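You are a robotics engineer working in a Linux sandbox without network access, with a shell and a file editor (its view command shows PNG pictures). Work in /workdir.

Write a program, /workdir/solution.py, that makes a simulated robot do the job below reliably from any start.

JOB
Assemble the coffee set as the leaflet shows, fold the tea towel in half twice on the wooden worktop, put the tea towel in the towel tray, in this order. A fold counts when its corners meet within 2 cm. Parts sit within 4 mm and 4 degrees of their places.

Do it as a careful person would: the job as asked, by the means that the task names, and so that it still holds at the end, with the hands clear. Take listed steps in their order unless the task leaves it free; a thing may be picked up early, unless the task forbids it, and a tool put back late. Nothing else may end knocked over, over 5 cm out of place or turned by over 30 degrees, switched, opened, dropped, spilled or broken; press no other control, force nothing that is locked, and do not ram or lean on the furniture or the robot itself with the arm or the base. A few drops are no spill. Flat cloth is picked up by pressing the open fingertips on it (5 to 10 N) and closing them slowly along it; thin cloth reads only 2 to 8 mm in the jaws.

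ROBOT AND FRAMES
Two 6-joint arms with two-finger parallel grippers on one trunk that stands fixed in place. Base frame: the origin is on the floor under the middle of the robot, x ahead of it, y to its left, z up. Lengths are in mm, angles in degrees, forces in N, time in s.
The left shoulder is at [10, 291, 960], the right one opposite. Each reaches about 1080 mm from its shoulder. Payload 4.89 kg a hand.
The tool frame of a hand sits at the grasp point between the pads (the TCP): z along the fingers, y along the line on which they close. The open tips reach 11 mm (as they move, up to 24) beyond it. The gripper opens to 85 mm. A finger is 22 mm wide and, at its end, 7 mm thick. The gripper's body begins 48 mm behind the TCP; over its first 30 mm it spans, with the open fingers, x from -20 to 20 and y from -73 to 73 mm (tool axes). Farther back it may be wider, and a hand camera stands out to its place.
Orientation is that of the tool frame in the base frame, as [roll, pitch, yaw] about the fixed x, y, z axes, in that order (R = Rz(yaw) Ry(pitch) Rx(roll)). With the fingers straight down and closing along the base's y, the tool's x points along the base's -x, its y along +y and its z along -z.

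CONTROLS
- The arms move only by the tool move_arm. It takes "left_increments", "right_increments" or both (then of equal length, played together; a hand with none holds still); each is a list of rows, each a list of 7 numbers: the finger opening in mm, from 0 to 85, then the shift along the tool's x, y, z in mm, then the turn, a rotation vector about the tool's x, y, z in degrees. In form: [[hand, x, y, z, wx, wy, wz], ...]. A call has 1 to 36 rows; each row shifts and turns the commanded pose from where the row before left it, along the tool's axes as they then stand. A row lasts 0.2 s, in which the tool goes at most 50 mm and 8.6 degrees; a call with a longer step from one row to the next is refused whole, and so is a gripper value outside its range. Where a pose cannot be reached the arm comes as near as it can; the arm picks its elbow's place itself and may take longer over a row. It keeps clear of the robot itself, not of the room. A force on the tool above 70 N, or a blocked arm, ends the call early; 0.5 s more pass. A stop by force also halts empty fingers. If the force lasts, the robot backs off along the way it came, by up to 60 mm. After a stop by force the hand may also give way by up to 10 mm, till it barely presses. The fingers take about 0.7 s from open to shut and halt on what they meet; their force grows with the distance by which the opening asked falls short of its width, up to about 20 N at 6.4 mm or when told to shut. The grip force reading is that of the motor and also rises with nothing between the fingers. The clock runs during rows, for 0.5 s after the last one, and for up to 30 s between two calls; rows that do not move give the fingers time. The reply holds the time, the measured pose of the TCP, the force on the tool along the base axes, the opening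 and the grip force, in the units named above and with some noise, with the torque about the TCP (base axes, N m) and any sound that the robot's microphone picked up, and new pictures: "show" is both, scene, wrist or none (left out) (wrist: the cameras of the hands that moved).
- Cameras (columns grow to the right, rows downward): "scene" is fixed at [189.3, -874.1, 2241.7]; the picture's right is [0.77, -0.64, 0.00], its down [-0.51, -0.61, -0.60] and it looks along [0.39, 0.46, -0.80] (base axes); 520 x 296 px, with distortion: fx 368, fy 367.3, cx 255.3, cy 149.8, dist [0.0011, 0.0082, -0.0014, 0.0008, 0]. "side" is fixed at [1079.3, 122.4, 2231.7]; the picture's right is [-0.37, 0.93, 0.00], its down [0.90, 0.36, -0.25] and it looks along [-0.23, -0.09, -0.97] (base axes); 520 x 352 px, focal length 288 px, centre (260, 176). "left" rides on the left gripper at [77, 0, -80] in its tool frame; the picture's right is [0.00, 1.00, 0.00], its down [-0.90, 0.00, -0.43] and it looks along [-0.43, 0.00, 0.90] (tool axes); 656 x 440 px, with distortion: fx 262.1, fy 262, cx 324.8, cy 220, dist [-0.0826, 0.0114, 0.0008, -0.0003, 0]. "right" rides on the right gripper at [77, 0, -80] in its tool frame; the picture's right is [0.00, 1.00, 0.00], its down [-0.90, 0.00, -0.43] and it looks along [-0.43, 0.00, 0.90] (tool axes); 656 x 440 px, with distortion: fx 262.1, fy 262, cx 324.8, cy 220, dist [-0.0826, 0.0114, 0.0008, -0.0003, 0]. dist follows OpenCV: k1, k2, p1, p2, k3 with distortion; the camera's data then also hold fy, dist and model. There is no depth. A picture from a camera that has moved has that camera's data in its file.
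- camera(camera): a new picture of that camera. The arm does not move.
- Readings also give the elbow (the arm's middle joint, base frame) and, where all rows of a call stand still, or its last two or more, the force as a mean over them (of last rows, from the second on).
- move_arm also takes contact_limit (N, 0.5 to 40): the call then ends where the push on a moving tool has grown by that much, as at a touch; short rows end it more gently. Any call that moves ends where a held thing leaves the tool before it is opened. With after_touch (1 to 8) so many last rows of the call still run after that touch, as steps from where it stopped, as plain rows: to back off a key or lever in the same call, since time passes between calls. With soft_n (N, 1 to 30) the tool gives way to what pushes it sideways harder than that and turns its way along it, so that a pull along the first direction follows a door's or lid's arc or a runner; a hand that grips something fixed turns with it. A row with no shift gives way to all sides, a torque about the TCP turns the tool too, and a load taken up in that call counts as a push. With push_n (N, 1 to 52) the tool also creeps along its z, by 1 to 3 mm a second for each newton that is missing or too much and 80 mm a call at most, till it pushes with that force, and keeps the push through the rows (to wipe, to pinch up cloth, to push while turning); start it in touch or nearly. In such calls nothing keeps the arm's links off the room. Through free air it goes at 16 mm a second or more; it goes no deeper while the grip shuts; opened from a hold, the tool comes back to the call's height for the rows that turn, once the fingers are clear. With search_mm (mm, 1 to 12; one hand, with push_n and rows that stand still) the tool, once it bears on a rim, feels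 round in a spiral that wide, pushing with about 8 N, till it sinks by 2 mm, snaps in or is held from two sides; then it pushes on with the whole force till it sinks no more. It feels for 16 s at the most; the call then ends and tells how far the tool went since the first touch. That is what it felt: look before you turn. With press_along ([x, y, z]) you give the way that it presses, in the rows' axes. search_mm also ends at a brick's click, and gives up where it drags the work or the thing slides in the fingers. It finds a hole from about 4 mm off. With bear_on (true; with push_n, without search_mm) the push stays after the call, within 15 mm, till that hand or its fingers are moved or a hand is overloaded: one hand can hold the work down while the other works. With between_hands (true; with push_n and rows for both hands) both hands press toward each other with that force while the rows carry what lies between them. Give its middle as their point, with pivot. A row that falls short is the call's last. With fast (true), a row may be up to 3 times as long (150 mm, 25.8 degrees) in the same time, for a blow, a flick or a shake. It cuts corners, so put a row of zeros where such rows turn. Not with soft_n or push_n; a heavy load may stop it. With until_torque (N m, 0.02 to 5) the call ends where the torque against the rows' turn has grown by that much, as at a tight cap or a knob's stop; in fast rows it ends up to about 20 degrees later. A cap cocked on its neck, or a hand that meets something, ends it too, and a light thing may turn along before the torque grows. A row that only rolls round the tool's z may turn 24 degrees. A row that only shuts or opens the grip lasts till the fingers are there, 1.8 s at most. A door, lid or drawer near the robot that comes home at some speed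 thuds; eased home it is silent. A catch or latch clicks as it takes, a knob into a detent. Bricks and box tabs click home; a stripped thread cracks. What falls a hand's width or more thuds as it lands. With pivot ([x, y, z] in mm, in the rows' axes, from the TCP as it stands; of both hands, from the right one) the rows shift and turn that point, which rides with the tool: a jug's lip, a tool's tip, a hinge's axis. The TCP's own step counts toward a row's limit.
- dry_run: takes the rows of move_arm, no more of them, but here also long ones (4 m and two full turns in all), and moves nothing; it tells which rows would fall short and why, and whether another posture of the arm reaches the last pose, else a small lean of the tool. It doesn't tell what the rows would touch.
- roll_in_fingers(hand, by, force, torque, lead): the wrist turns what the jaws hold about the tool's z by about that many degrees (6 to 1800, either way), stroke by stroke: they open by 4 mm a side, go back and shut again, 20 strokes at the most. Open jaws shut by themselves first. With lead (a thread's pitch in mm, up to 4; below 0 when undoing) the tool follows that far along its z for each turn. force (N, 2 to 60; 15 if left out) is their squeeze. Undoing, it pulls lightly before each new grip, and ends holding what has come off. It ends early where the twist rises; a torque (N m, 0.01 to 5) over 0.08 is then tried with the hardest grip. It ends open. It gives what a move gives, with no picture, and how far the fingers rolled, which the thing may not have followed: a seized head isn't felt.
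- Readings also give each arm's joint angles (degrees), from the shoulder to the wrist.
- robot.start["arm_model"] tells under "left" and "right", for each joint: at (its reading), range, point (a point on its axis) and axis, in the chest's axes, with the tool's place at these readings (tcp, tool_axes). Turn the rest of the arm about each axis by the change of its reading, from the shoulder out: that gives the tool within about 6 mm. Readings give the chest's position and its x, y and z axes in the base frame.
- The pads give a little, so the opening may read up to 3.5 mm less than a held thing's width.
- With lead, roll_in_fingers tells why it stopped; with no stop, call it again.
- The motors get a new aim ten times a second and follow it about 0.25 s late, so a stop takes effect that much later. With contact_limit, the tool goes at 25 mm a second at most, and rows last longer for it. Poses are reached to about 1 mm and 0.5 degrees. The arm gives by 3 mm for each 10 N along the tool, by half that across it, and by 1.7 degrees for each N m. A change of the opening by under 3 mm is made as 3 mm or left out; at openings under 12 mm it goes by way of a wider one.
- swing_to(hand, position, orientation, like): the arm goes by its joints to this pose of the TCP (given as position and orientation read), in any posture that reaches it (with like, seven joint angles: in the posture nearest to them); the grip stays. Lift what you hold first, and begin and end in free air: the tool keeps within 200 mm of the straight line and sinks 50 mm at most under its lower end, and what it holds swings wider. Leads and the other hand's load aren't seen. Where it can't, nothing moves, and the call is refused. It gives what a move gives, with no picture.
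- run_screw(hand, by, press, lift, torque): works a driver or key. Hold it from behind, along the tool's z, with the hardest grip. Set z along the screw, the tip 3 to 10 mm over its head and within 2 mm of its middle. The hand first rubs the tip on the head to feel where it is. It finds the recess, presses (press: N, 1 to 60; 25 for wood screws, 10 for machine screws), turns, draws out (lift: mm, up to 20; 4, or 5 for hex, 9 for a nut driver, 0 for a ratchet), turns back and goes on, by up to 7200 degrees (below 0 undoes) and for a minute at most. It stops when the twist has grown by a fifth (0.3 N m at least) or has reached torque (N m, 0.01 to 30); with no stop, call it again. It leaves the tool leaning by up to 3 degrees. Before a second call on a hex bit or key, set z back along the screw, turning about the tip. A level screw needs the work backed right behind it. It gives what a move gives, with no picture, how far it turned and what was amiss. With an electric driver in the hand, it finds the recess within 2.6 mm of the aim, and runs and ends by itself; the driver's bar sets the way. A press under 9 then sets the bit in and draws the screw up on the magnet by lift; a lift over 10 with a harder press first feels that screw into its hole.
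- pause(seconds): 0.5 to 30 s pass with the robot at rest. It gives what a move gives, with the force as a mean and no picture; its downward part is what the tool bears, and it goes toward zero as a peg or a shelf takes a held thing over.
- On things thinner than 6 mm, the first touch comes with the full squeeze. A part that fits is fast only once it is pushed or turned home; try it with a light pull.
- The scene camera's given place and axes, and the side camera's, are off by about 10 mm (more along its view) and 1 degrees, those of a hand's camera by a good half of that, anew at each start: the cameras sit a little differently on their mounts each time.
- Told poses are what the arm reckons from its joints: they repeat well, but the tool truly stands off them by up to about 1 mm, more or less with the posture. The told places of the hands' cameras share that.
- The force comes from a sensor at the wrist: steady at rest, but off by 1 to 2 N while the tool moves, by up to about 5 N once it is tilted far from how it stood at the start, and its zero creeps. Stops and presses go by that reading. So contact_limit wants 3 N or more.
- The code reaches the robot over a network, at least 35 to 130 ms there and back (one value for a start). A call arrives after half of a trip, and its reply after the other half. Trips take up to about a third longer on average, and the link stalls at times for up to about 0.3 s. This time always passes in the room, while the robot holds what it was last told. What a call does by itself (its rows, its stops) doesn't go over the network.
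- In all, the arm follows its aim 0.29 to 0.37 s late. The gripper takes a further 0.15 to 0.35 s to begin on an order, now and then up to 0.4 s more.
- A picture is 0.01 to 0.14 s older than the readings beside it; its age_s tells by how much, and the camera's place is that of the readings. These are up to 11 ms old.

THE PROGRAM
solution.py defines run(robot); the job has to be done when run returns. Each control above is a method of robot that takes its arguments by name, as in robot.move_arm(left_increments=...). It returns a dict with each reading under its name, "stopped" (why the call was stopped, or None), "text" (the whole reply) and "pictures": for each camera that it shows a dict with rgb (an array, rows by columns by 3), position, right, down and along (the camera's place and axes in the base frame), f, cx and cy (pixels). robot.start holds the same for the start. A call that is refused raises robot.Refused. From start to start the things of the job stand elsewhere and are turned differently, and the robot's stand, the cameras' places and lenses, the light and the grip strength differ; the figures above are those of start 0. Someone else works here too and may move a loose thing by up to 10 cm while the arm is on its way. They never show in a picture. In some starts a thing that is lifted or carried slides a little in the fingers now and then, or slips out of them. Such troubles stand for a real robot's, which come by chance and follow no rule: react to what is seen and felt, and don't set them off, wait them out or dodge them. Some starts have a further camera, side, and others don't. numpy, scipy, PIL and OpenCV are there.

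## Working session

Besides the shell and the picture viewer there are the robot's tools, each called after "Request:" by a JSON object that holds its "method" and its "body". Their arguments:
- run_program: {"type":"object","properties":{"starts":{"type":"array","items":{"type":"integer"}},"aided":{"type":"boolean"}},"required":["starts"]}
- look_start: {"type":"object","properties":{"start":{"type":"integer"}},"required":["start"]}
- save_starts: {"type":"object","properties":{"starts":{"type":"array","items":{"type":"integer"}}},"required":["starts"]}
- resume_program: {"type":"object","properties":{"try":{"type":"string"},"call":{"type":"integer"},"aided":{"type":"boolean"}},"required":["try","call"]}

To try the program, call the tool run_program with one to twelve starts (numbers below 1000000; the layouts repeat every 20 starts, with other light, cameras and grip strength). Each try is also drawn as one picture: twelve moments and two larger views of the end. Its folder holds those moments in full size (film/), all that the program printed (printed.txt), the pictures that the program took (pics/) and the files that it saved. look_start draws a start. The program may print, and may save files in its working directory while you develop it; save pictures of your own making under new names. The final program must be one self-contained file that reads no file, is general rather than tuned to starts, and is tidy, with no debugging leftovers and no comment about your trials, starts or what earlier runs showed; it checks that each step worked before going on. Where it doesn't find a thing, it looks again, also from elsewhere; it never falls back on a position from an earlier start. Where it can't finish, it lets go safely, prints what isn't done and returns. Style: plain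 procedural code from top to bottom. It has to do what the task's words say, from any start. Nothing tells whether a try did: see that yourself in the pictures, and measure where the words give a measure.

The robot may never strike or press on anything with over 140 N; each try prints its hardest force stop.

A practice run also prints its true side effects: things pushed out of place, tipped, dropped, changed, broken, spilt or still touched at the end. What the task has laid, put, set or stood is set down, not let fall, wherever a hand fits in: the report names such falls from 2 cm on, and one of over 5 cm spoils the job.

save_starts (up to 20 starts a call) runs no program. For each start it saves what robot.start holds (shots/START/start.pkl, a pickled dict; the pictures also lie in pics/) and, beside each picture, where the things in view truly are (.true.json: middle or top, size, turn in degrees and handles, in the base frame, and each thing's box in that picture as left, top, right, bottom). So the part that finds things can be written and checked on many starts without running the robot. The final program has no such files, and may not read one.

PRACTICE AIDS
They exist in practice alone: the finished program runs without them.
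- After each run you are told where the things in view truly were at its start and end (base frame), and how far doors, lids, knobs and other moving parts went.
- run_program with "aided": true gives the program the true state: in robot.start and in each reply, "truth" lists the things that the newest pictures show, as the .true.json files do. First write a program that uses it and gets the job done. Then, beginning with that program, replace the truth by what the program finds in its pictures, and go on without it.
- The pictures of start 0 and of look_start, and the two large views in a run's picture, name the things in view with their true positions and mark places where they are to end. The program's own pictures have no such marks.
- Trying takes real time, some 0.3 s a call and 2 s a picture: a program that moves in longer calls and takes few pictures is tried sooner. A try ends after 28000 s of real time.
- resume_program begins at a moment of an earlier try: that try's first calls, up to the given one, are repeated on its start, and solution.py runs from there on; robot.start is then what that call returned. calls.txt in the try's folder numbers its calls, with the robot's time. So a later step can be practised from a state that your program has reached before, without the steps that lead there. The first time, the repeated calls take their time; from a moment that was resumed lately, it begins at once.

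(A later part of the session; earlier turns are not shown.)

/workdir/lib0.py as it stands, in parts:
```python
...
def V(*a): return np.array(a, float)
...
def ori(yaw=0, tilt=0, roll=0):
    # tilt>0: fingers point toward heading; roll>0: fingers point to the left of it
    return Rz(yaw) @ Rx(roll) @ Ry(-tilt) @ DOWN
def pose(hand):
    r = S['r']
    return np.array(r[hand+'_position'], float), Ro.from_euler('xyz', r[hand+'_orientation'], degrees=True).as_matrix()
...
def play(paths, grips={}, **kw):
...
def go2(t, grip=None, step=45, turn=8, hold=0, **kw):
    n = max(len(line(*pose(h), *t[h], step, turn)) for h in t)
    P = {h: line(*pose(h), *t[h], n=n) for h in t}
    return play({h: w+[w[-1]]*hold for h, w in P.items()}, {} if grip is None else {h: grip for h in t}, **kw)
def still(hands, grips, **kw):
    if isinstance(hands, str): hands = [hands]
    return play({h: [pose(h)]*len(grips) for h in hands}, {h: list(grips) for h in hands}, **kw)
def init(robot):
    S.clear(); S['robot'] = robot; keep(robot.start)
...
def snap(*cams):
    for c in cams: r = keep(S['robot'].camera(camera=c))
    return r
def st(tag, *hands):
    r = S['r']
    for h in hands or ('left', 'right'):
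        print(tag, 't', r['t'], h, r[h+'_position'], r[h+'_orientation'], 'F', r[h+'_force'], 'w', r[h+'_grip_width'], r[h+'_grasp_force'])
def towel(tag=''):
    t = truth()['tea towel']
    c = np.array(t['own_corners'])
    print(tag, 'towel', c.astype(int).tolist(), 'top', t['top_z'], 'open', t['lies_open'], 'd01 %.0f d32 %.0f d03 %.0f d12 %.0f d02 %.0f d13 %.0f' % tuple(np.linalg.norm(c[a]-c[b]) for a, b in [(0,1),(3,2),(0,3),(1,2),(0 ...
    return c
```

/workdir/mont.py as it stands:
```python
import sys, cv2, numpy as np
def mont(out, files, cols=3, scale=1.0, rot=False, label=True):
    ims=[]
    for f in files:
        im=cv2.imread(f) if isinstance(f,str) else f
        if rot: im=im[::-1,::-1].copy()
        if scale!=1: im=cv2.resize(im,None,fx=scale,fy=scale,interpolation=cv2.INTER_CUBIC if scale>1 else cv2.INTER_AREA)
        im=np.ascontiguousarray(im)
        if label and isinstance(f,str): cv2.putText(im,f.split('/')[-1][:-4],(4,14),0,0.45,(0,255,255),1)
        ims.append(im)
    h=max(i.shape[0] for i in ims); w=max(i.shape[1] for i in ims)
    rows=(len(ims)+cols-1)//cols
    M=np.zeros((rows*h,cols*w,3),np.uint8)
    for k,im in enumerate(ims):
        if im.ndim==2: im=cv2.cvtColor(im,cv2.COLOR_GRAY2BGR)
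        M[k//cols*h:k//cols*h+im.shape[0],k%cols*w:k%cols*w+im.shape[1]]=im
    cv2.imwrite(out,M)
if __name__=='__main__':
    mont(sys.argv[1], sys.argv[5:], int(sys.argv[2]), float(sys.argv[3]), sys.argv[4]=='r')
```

Request:
{"method": "run_program", "body": {"starts": [15], "aided": true}}

```text
start 15: the program ran to its end; ended at 48 s after 18 calls; force stops 0; side effects: none; picture: runs/003_start15/film.png
truly, at the start (base frame, mm): serving board middle [884.0, -240.0, 916.0], turned 105.0 degrees; tasting glass middle [661.0, -336.0, 945.0], turned 40.0 degrees; filter saucer middle [879.0, -547.0, 919.0], turned -64.0 degrees; filter chamber middle [902.0, -427.0, 936.0], turned -100.0 degrees; filter press middle [779.0, -416.0, 930.0], turned -161.0 degrees; filter lid middle [757.0, -214.0, 923.0], turned 54.0 degrees; milk pot middle [671.0, -425.0, 932.0], turned 17.0 degrees; tea towel middle [870.0, 101.0, 911.0], its own corners [[712.0, -104.0, 911.0], [1013.0, -107.0, 911.0], [1022.0, 296.0, 911.0], [721.0, 298.0, 911.0]], 100% lying open; wooden worktop top [890.0, -9.0, 910.0], turned -90.0 degrees; towel tray top [777.0, 450.0, 914.0], turned -93.0 degrees; towel tray middle [777.0, 450.0, 925.0], turned -93.0 degrees
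truly, at the end (base frame, mm): serving board middle [884.0, -240.0, 916.0], turned 105.0 degrees; tasting glass middle [661.0, -336.0, 945.0], turned 40.0 degrees; filter saucer middle [879.0, -547.0, 919.0], turned -64.0 degrees; filter chamber middle [902.0, -427.0, 936.0], turned -100.0 degrees; filter press middle [779.0, -416.0, 930.0], turned -161.0 degrees; filter lid middle [757.0, -214.0, 923.0], turned 54.0 degrees; milk pot middle [671.0, -425.0, 932.0], turned 17.0 degrees; tea towel middle [984.0, 103.0, 914.0], its own corners [[993.0, -86.0, 914.0], [992.0, -106.0, 911.0], [1013.0, 296.0, 911.0], [1017.0, 272.0, 913.0]], 50% lying open; wooden worktop top [890.0, -9.0, 910.0], turned -90.0 degrees; towel tray top [777.0, 450.0, 914.0], turned -93.0 degrees; towel tray middle [777.0, 450.0, 925.0], turned -93.0 degrees; top sink unit drawer middle [822.0, -154.0, 777.0], slid to 0.0 (shut 0.0, open 475.0); washing-up liquid middle [1120.0, 380.0, 1022.0], turned -90.0 degrees; coffee set leaflet middle [1080.0, -354.0, 1043.0], turned -90.0 degrees
truly, parts that move: top sink unit drawer slides from 0 (shut) to 475 (open) mm: 0 at the start, 0 to 0 on the way, 0 at the end; second sink unit drawer slides from 0 (shut) to 475 (open) mm: 0 at the start, 0 to 0 on the way, 0 at the end
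ght [724.3, -71.4, 935.4] [179.4, 0.3, -179.9] F [1.6, 6.0, 5.8] w 3.1 4.3
t: 29.6
left_position: [733.5, 266.1, 935.5]
left_orientation: [-179.8, 0.4, 179.9]
left_force: [-0.1, -4.8, 0.8]
left_mean force: [0.03, -4.04, 0.78]
left_torque: [-0.15, 0.03, 0.0]
left_grip_width: 2.4
left_grasp_force: 18.1
left_joint angles: [1.6, 30.2, 0.0, 82.3, 112.9, 89.8, 1.5]
left_elbow: [273.9, 407.1, 1327.1]
right_position: [724.3, -71.4, 935.4]
right_orientation: [179.4, 0.3, -179.9]
right_force: [1.6, 6.0, 5.8]
right_mean force: [0.99, 5.34, 7.11]
right_torque: [0.08, 0.05, -0.02]
right_grip_width: 3.1
right_grasp_force: 4.3
right_joint angles: [17.2, 38.1, 0.0, 69.5, 108.0, 89.6, 17.2]
right_elbow: [308.1, -336.0, 1295.1]
right joints allow a turn about the tool's z of: [150.0, -190.0]
chest position: [-0.3, -0.1, 960.1]
chest axes: [[1.0, 0.0, 0.0001], [0.0, 1.0, 0.0], [-0.0001, 0.0, 1.0]]
lift t 31.3 left [743.6, 266.1, 984.7] [-179.8, 0.0, 179.9] F [-0.2, -4.2, -0.6] w 2.4 18.1
lift t 31.3 right [734.0, -71.6, 981.6] [-180.0, -0.2, 179.9] F [0.5, 4.5, 0.0] w 3.6 4.2
 towel [[712, -76, 967], [995, -106, 911], [1012, 297, 911], [727, 269, 945]] top 975.0 open 0.94 d01 290 d32 288 d03 346 d12 403 d02 482 d13 462
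top t 34.5 left [871.3, 266.2, 1060.7] [179.8, 19.8, 179.9] F [-0.6, -6.6, -0.1] w 2.4 18.0
top t 34.5 right [862.2, -74.2, 1060.6] [180.0, 19.6, -179.8] F [-0.3, 6.3, 0.2] w 4.0 6.0
 towel [[847, -79, 1039], [993, -106, 911], [1013, 297, 911], [869, 267, 1017]] top 1054.0 open 0.49 d01 196 d32 181 d03 347 d12 403 d02 430 d13 407
down t 38.6 left [1010.1, 265.5, 940.4] [-180.0, 39.5, 179.9] F [-0.9, -7.8, 0.0] w 2.4 17.7
down t 38.6 right [1000.9, -76.7, 941.6] [179.8, 39.7, 179.9] F [-0.5, 7.4, 1.1] w 4.3 6.9
 towel [[994, -84, 917], [993, -105, 911], [1013, 297, 911], [1019, 267, 912]] top 945.0 open 0.48 d01 22 d32 31 d03 352 d12 402 d02 382 d13 373
open t 43.5 left [1009.3, 263.6, 939.1] [-179.6, 39.5, 179.8] F [-0.5, 0.1, -0.3] w 40.4 0.0
open t 43.5 right [1000.1, -71.9, 941.1] [179.2, 39.7, -180.0] F [-0.7, -0.8, 0.6] w 40.0 0.0
 towel [[993, -86, 914], [992, -106, 911], [1013, 296, 911], [1017, 272, 913]] top 934.0 open 0.5 d01 20 d32 24 d03 359 d12 403 d02 383 d13 379
 towel [[993, -86, 914], [992, -106, 911], [1013, 296, 911], [1017, 272, 913]] top 934.0 open 0.5 d01 20 d32 24 d03 359 d12 403 d02 383 d13 379
 towel [[993, -86, 914], [992, -106, 911], [1013, 296, 911], [1017, 272, 913]] top 934.0 open 0.5 d01 20 d32 24 d03 359 d12 403 d02 383 d13 379
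```

```bash
cd /workdir; R=$(ls -d runs/* | tail -1); cat $R/printed.txt; ls $R/pics | grep png | tr '\n' ' '
```

```text
 towel [[712, -104, 911], [1013, -107, 911], [1022, 296, 911], [721, 298, 911]] top 913.0 open 1.0 d01 301 d32 301 d03 402 d12 403 d02 506 d13 499
above t 3.9 left [733.8, 267.7, 946.0] [180.0, -0.1, 179.9] F [0.3, -0.1, 0.0] w 36.4 0.0
above t 3.9 right [723.7, -73.5, 946.4] [179.7, 0.0, 180.0] F [0.1, -0.1, -0.2] w 36.4 0.1
stopped: stopped in row 7 (left hand): the force on the tool changed by as much as was asked; the commanded pose now lies on the row's line, as far along as the tool got
touch t 5.8 left [733.6, 267.7, 934.4] [180.0, -0.1, 179.9] F [0.2, 0.1, 1.2] w 36.4 0.3
push t 7.3 left [733.6, 267.7, 934.1] [180.0, 0.0, 179.9] F [-0.5, 0.3, 6.2] w 36.4 0.8
pinch t 17.1 left [733.7, 267.7, 935.4] [179.9, 0.5, 180.0] F [-0.8, 0.3, 8.5] w 2.4 18.3
t: 17.1
left_position: [733.7, 267.7, 935.4]
left_orientation: [179.9, 0.5, 180.0]
left_force: [-0.8, 0.3, 8.5]
left_mean force: [-0.3, 0.19, 7.16]
left_torque: [0.01, 0.04, 0.03]
left_grip_width: 2.4
left_grasp_force: 18.3
left_joint angles: [1.6, 30.2, 0.0, 82.4, 113.1, 90.1, 1.6]
left_elbow: [273.9, 407.1, 1327.1]
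right_position: [723.5, -73.7, 946.6]
right_orientation: [179.7, 0.1, 180.0]
right_force: [0.0, 0.3, 0.3]
right_mean force: [0.18, 0.09, 0.39]
right_torque: [-0.04, -0.01, -0.01]
right_grip_width: 36.4
right_grasp_force: 0.0
right_joint angles: [17.2, 37.6, 0.0, 68.5, 106.2, 89.7, 17.2]
right_elbow: [306.1, -336.9, 1297.0]
left joints allow a turn about the tool's z of: [170.0, -170.0]
chest position: [-0.4, -0.2, 960.1]
chest axes: [[1.0, 0.0, 0.0002], [0.0, 1.0, 0.0001], [-0.0002, -0.0001, 1.0]]
stopped: stopped in row 7 (right hand): the force on the tool changed by as much as was asked; the commanded pose now lies on the row's line, as far along as the tool got
touch t 19.1 right [724.3, -73.8, 934.1] [179.6, 0.0, 179.9] F [0.1, -0.3, 1.6] w 36.8 0.7
push t 20.6 right [724.4, -73.6, 933.8] [179.5, 0.1, -180.0] F [-0.1, -0.5, 6.6] w 36.8 0.6
pinch t 29.6 right [724.3, -71.4, 935.4] [179.4, 0.3, -179.9] F [1.6, 6.0, 5.8] w 3.1 4.3
t: 29.6
left_position: [733.5, 266.1, 935.5]
left_orientation: [-179.8, 0.4, 179.9]
left_force: [-0.1, -4.8, 0.8]
left_mean force: [0.03, -4.04, 0.78]
left_torque: [-0.15, 0.03, 0.0]
left_grip_width: 2.4
left_grasp_force: 18.1
left_joint angles: [1.6, 30.2, 0.0, 82.3, 112.9, 89.8, 1.5]
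left_elbow: [273.9, 407.1, 1327.1]
right_position: [724.3, -71.4, 935.4]
right_orientation: [179.4, 0.3, -179.9]
right_force: [1.6, 6.0, 5.8]
right_mean force: [0.99, 5.34, 7.11]
right_torque: [0.08, 0.05, -0.02]
right_grip_width: 3.1
right_grasp_force: 4.3
right_joint angles: [17.2, 38.1, 0.0, 69.5, 108.0, 89.6, 17.2]
right_elbow: [308.1, -336.0, 1295.1]
right joints allow a turn about the tool's z of: [150.0, -190.0]
chest position: [-0.3, -0.1, 960.1]
chest axes: [[1.0, 0.0, 0.0001], [0.0, 1.0, 0.0], [-0.0001, 0.0, 1.0]]
lift t 31.3 left [743.6, 266.1, 984.7] [-179.8, 0.0, 179.9] F [-0.2, -4.2, -0.6] w 2.4 18.1
lift t 31.3 right [734.0, -71.6, 981.6] [-180.0, -0.2, 179.9] F [0.5, 4.5, 0.0] w 3.6 4.2
 towel [[712, -76, 967], [995, -106, 911], [1012, 297, 911], [727, 269, 945]] top 975.0 open 0.94 d01 290 d32 288 d03 346 d12 403 d02 482 d13 462
top t 34.5 left [871.3, 266.2, 1060.7] [179.8, 19.8, 179.9] F [-0.6, -6.6, -0.1] w 2.4 18.0
top t 34.5 right [862.2, -74.2, 1060.6] [180.0, 19.6, -179.8] F [-0.3, 6.3, 0.2] w 4.0 6.0
 towel [[847, -79, 1039], [993, -106, 911], [1013, 297, 911], [869, 267, 1017]] top 1054.0 open 0.49 d01 196 d32 181 d03 347 d12 403 d02 430 d13 407
down t 38.6 left [1010.1, 265.5, 940.4] [-180.0, 39.5, 179.9] F [-0.9, -7.8, 0.0] w 2.4 17.7
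down t 38.6 right [1000.9, -76.7, 941.6] [179.8, 39.7, 179.9] F [-0.5, 7.4, 1.1] w 4.3 6.9
 towel [[994, -84, 917], [993, -105, 911], [1013, 297, 911], [1019, 267, 912]] top 945.0 open 0.48 d01 22 d32 31 d03 352 d12 402 d02 382 d13 373
open t 43.5 left [1009.3, 263.6, 939.1] [-179.6, 39.5, 179.8] F [-0.5, 0.1, -0.3] w 40.4 0.0
open t 43.5 right [1000.1, -71.9, 941.1] [179.2, 39.7, -180.0] F [-0.7, -0.8, 0.6] w 40.0 0.0
 towel [[993, -86, 914], [992, -106, 911], [1013, 296, 911], [1017, 272, 913]] top 934.0 open 0.5 d01 20 d32 24 d03 359 d12 403 d02 383 d13 379
 towel [[993, -86, 914], [992, -106, 911], [1013, 296, 911], [1017, 272, 913]] top 934.0 open 0.5 d01 20 d32 24 d03 359 d12 403 d02 383 d13 379
 towel [[993, -86, 914], [992, -106, 911], [1013, 296, 911], [1017, 272, 913]] top 934.0 open 0.5 d01 20 d32 24 d03 359 d12 403 d02 383 d13 379
000_left.png 000_right.png 000_scene.png 000_side.png 001_left.png 001_right.png 002_left.png 002_right.png 006_left.png 010_right.png 012_left.png 012_right.png 012_scene.png 013_side.png 014_left.png 014_right.png 014_scene.png 015_side.png 016_left.png 016_right.png 016_scene.png 017_side.png 018_left.png 018_right.png 018_scene.png 019_left.png 019_right.png 019_scene.png 020_left.png 020_right.png 020_scene.png 021_side.png 
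```

```bash
cd /workdir; P=runs/003_start15/pics; ls -la --time-style=full-iso runs/003_start15 | head -12; python3 mont.py tmp/a.png 3 1 r $P/002_left.png $P/006_left.png $P/010_right.png $P/012_left.png $P/012_right.png $P/016_left.png $P/019_left.png $P/020_left.png $P/020_right.png; python3 mont.py tmp/b.png 2 1.8 n $P/012_scene.png $P/014_scene.png $P/016_scene.png $P/020_scene.png $P/015_side.png $P/021_side.png
```

```text
total 1416
drwxr-xr-x 4 agent agent    4096 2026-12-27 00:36:30.842981719 +0000 .
drwxr-xr-x 4 agent agent    4096 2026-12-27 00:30:51.814967420 +0000 ..
-rw-r--r-- 1 agent agent     321 1970-01-01 00:00:00.000000000 +0000 calls.txt
drwxr-xr-x 2 agent agent    4096 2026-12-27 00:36:30.834981719 +0000 film
-rw-r--r-- 1 agent agent 1412477 1970-01-01 00:00:00.000000000 +0000 film.png
drwxr-xr-x 2 agent agent    4096 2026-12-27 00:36:19.596282474 +0000 pics
-rw-r--r-- 1 agent agent    4456 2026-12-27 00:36:19.602981245 +0000 printed.txt
-rw-r--r-- 1 agent agent    5533 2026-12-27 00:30:51.819627100 +0000 solution.py
```

View /workdir/tmp/a.png

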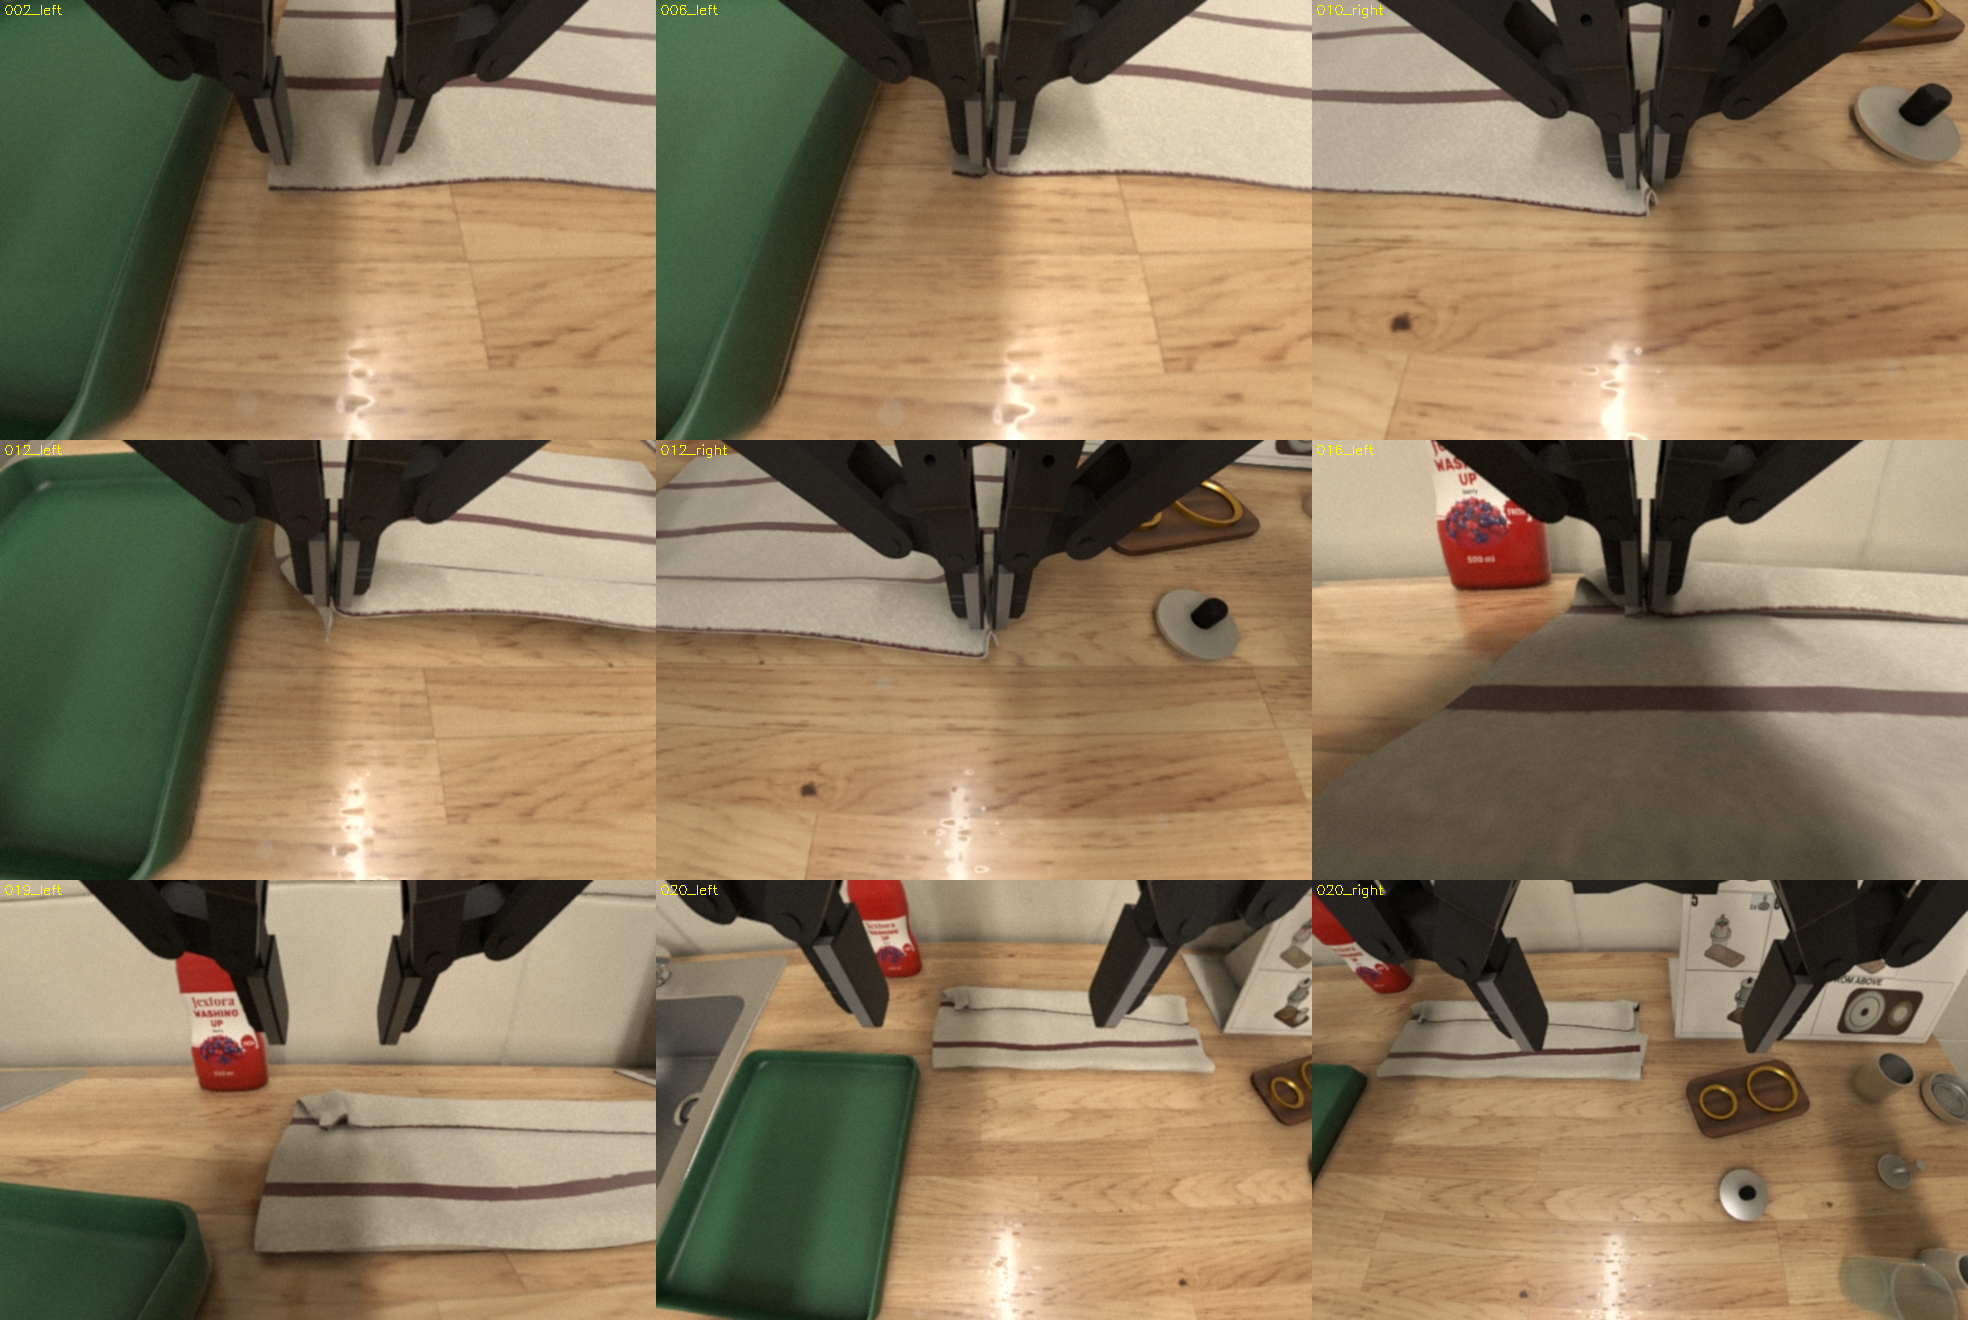

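View /workdir/tmp/b.png

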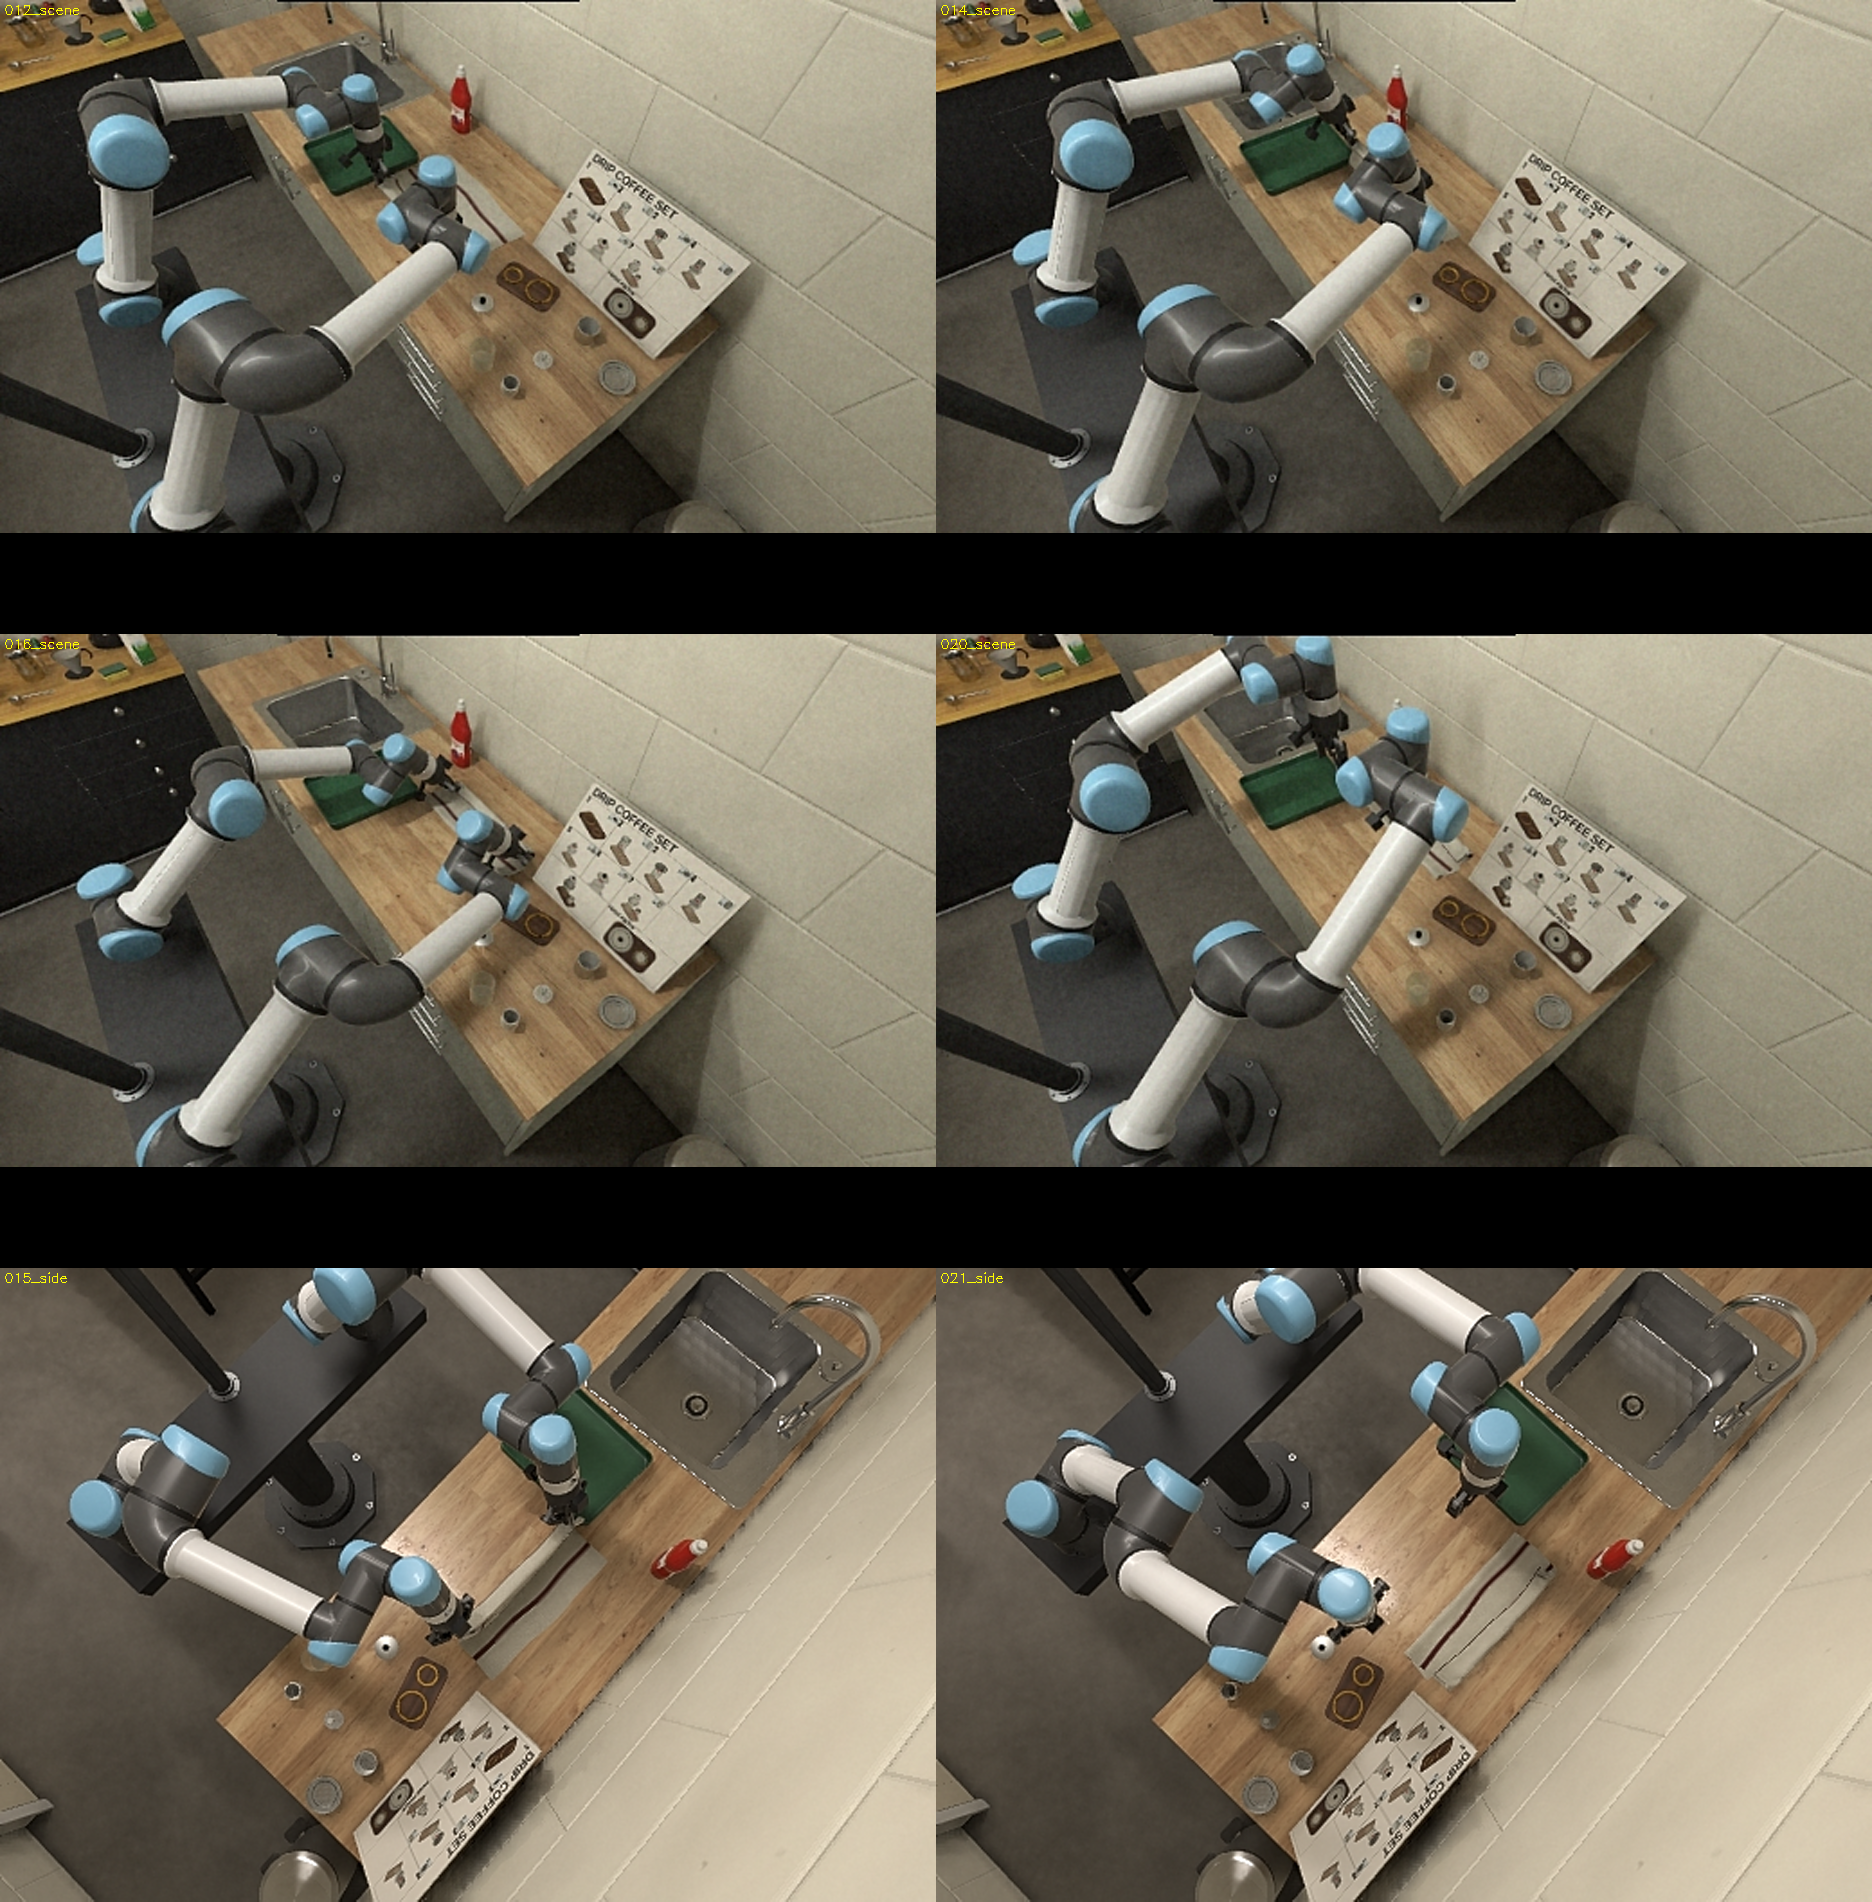

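```bash
cd /workdir; cat >> lib0.py <<'EOF'
import os, re
def start_no():
    m = re.search(r'start(\d+)', os.getcwd())
    print('cwd', os.getcwd())
    return int(m.group(1)) if m else -1
EOF
cat > body.py <<'EOF'
def run(robot):
    init(robot)
    v = (start_no()//20) % 4
    depth, opening, push, inset = [(15, 30, 7, 16), (22, 36, 7, 16), (30, 44, 7, 16), (32, 24, 7, 16)][v]
    print('variant', v, depth, opening, push, inset)
    c = towel()
    H = ('left', 'right')
    Q = {'left': ori(90), 'right': ori(-90)}
    dx = depth - opening/2
    a = {'right': c[0]+V(dx, inset, 0), 'left': c[3]+V(dx, -inset, 0)}
    go2({h: (a[h]+V(0,0,150), Q[h]) for h in H}, grip=opening)
    go2({h: (a[h]+V(0,0,28), Q[h]) for h in H}, show='wrist'); st('above')
    r = still(H, [opening]*3, push_n=push); st('push')
    r = still(H, list(np.linspace(opening, 0, 6))[1:]+[0]*2, push_n=push, show='wrist'); st('pinch'); towel()
    a = {h: pose(h)[0] for h in H}
    go2({h: (a[h]+V(0,0,25), Q[h]) for h in H}, step=15, show='wrist'); st('lift'); towel()
    go2({h: (a[h]+V(-200,0,25), Q[h]) for h in H}, step=25, show='both'); st('drag'); c = towel()
    a = {h: pose(h)[0]*V(1,1,0)+V(0,0,911) for h in H}
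    b = {'right': c[1]+V(0, inset, 0), 'left': c[2]+V(0, -inset, 0)}
    def arc(h, s):
        t = np.pi*s
        m = (a[h]+b[h])/2; e = (b[h]-a[h])/2
        return (m - e*np.cos(t) + V(0,0,30+105*np.sin(t)), Q[h])
    play({h: [arc(h, s) for s in np.linspace(0.1, 0.5, 8)] for h in H}, show='both'); st('top'); snap('side'); towel()
    play({h: [arc(h, s) for s in np.linspace(0.55, 0.98, 10)] for h in H}, show='wrist'); st('down'); towel()
    still(H, [30], show='wrist'); st('open'); towel()
    go2({h: (pose(h)[0]+V(10,0,100), Q[h]) for h in H}, step=20, show='wrist'); towel()
    go2({'left': (V(700,230,1100), ori()), 'right': (V(700,-100,1100), ori())}, grip=85, show='both'); towel()
EOF
cat lib0.py body.py > solution.py
```

```text
(no output)
```

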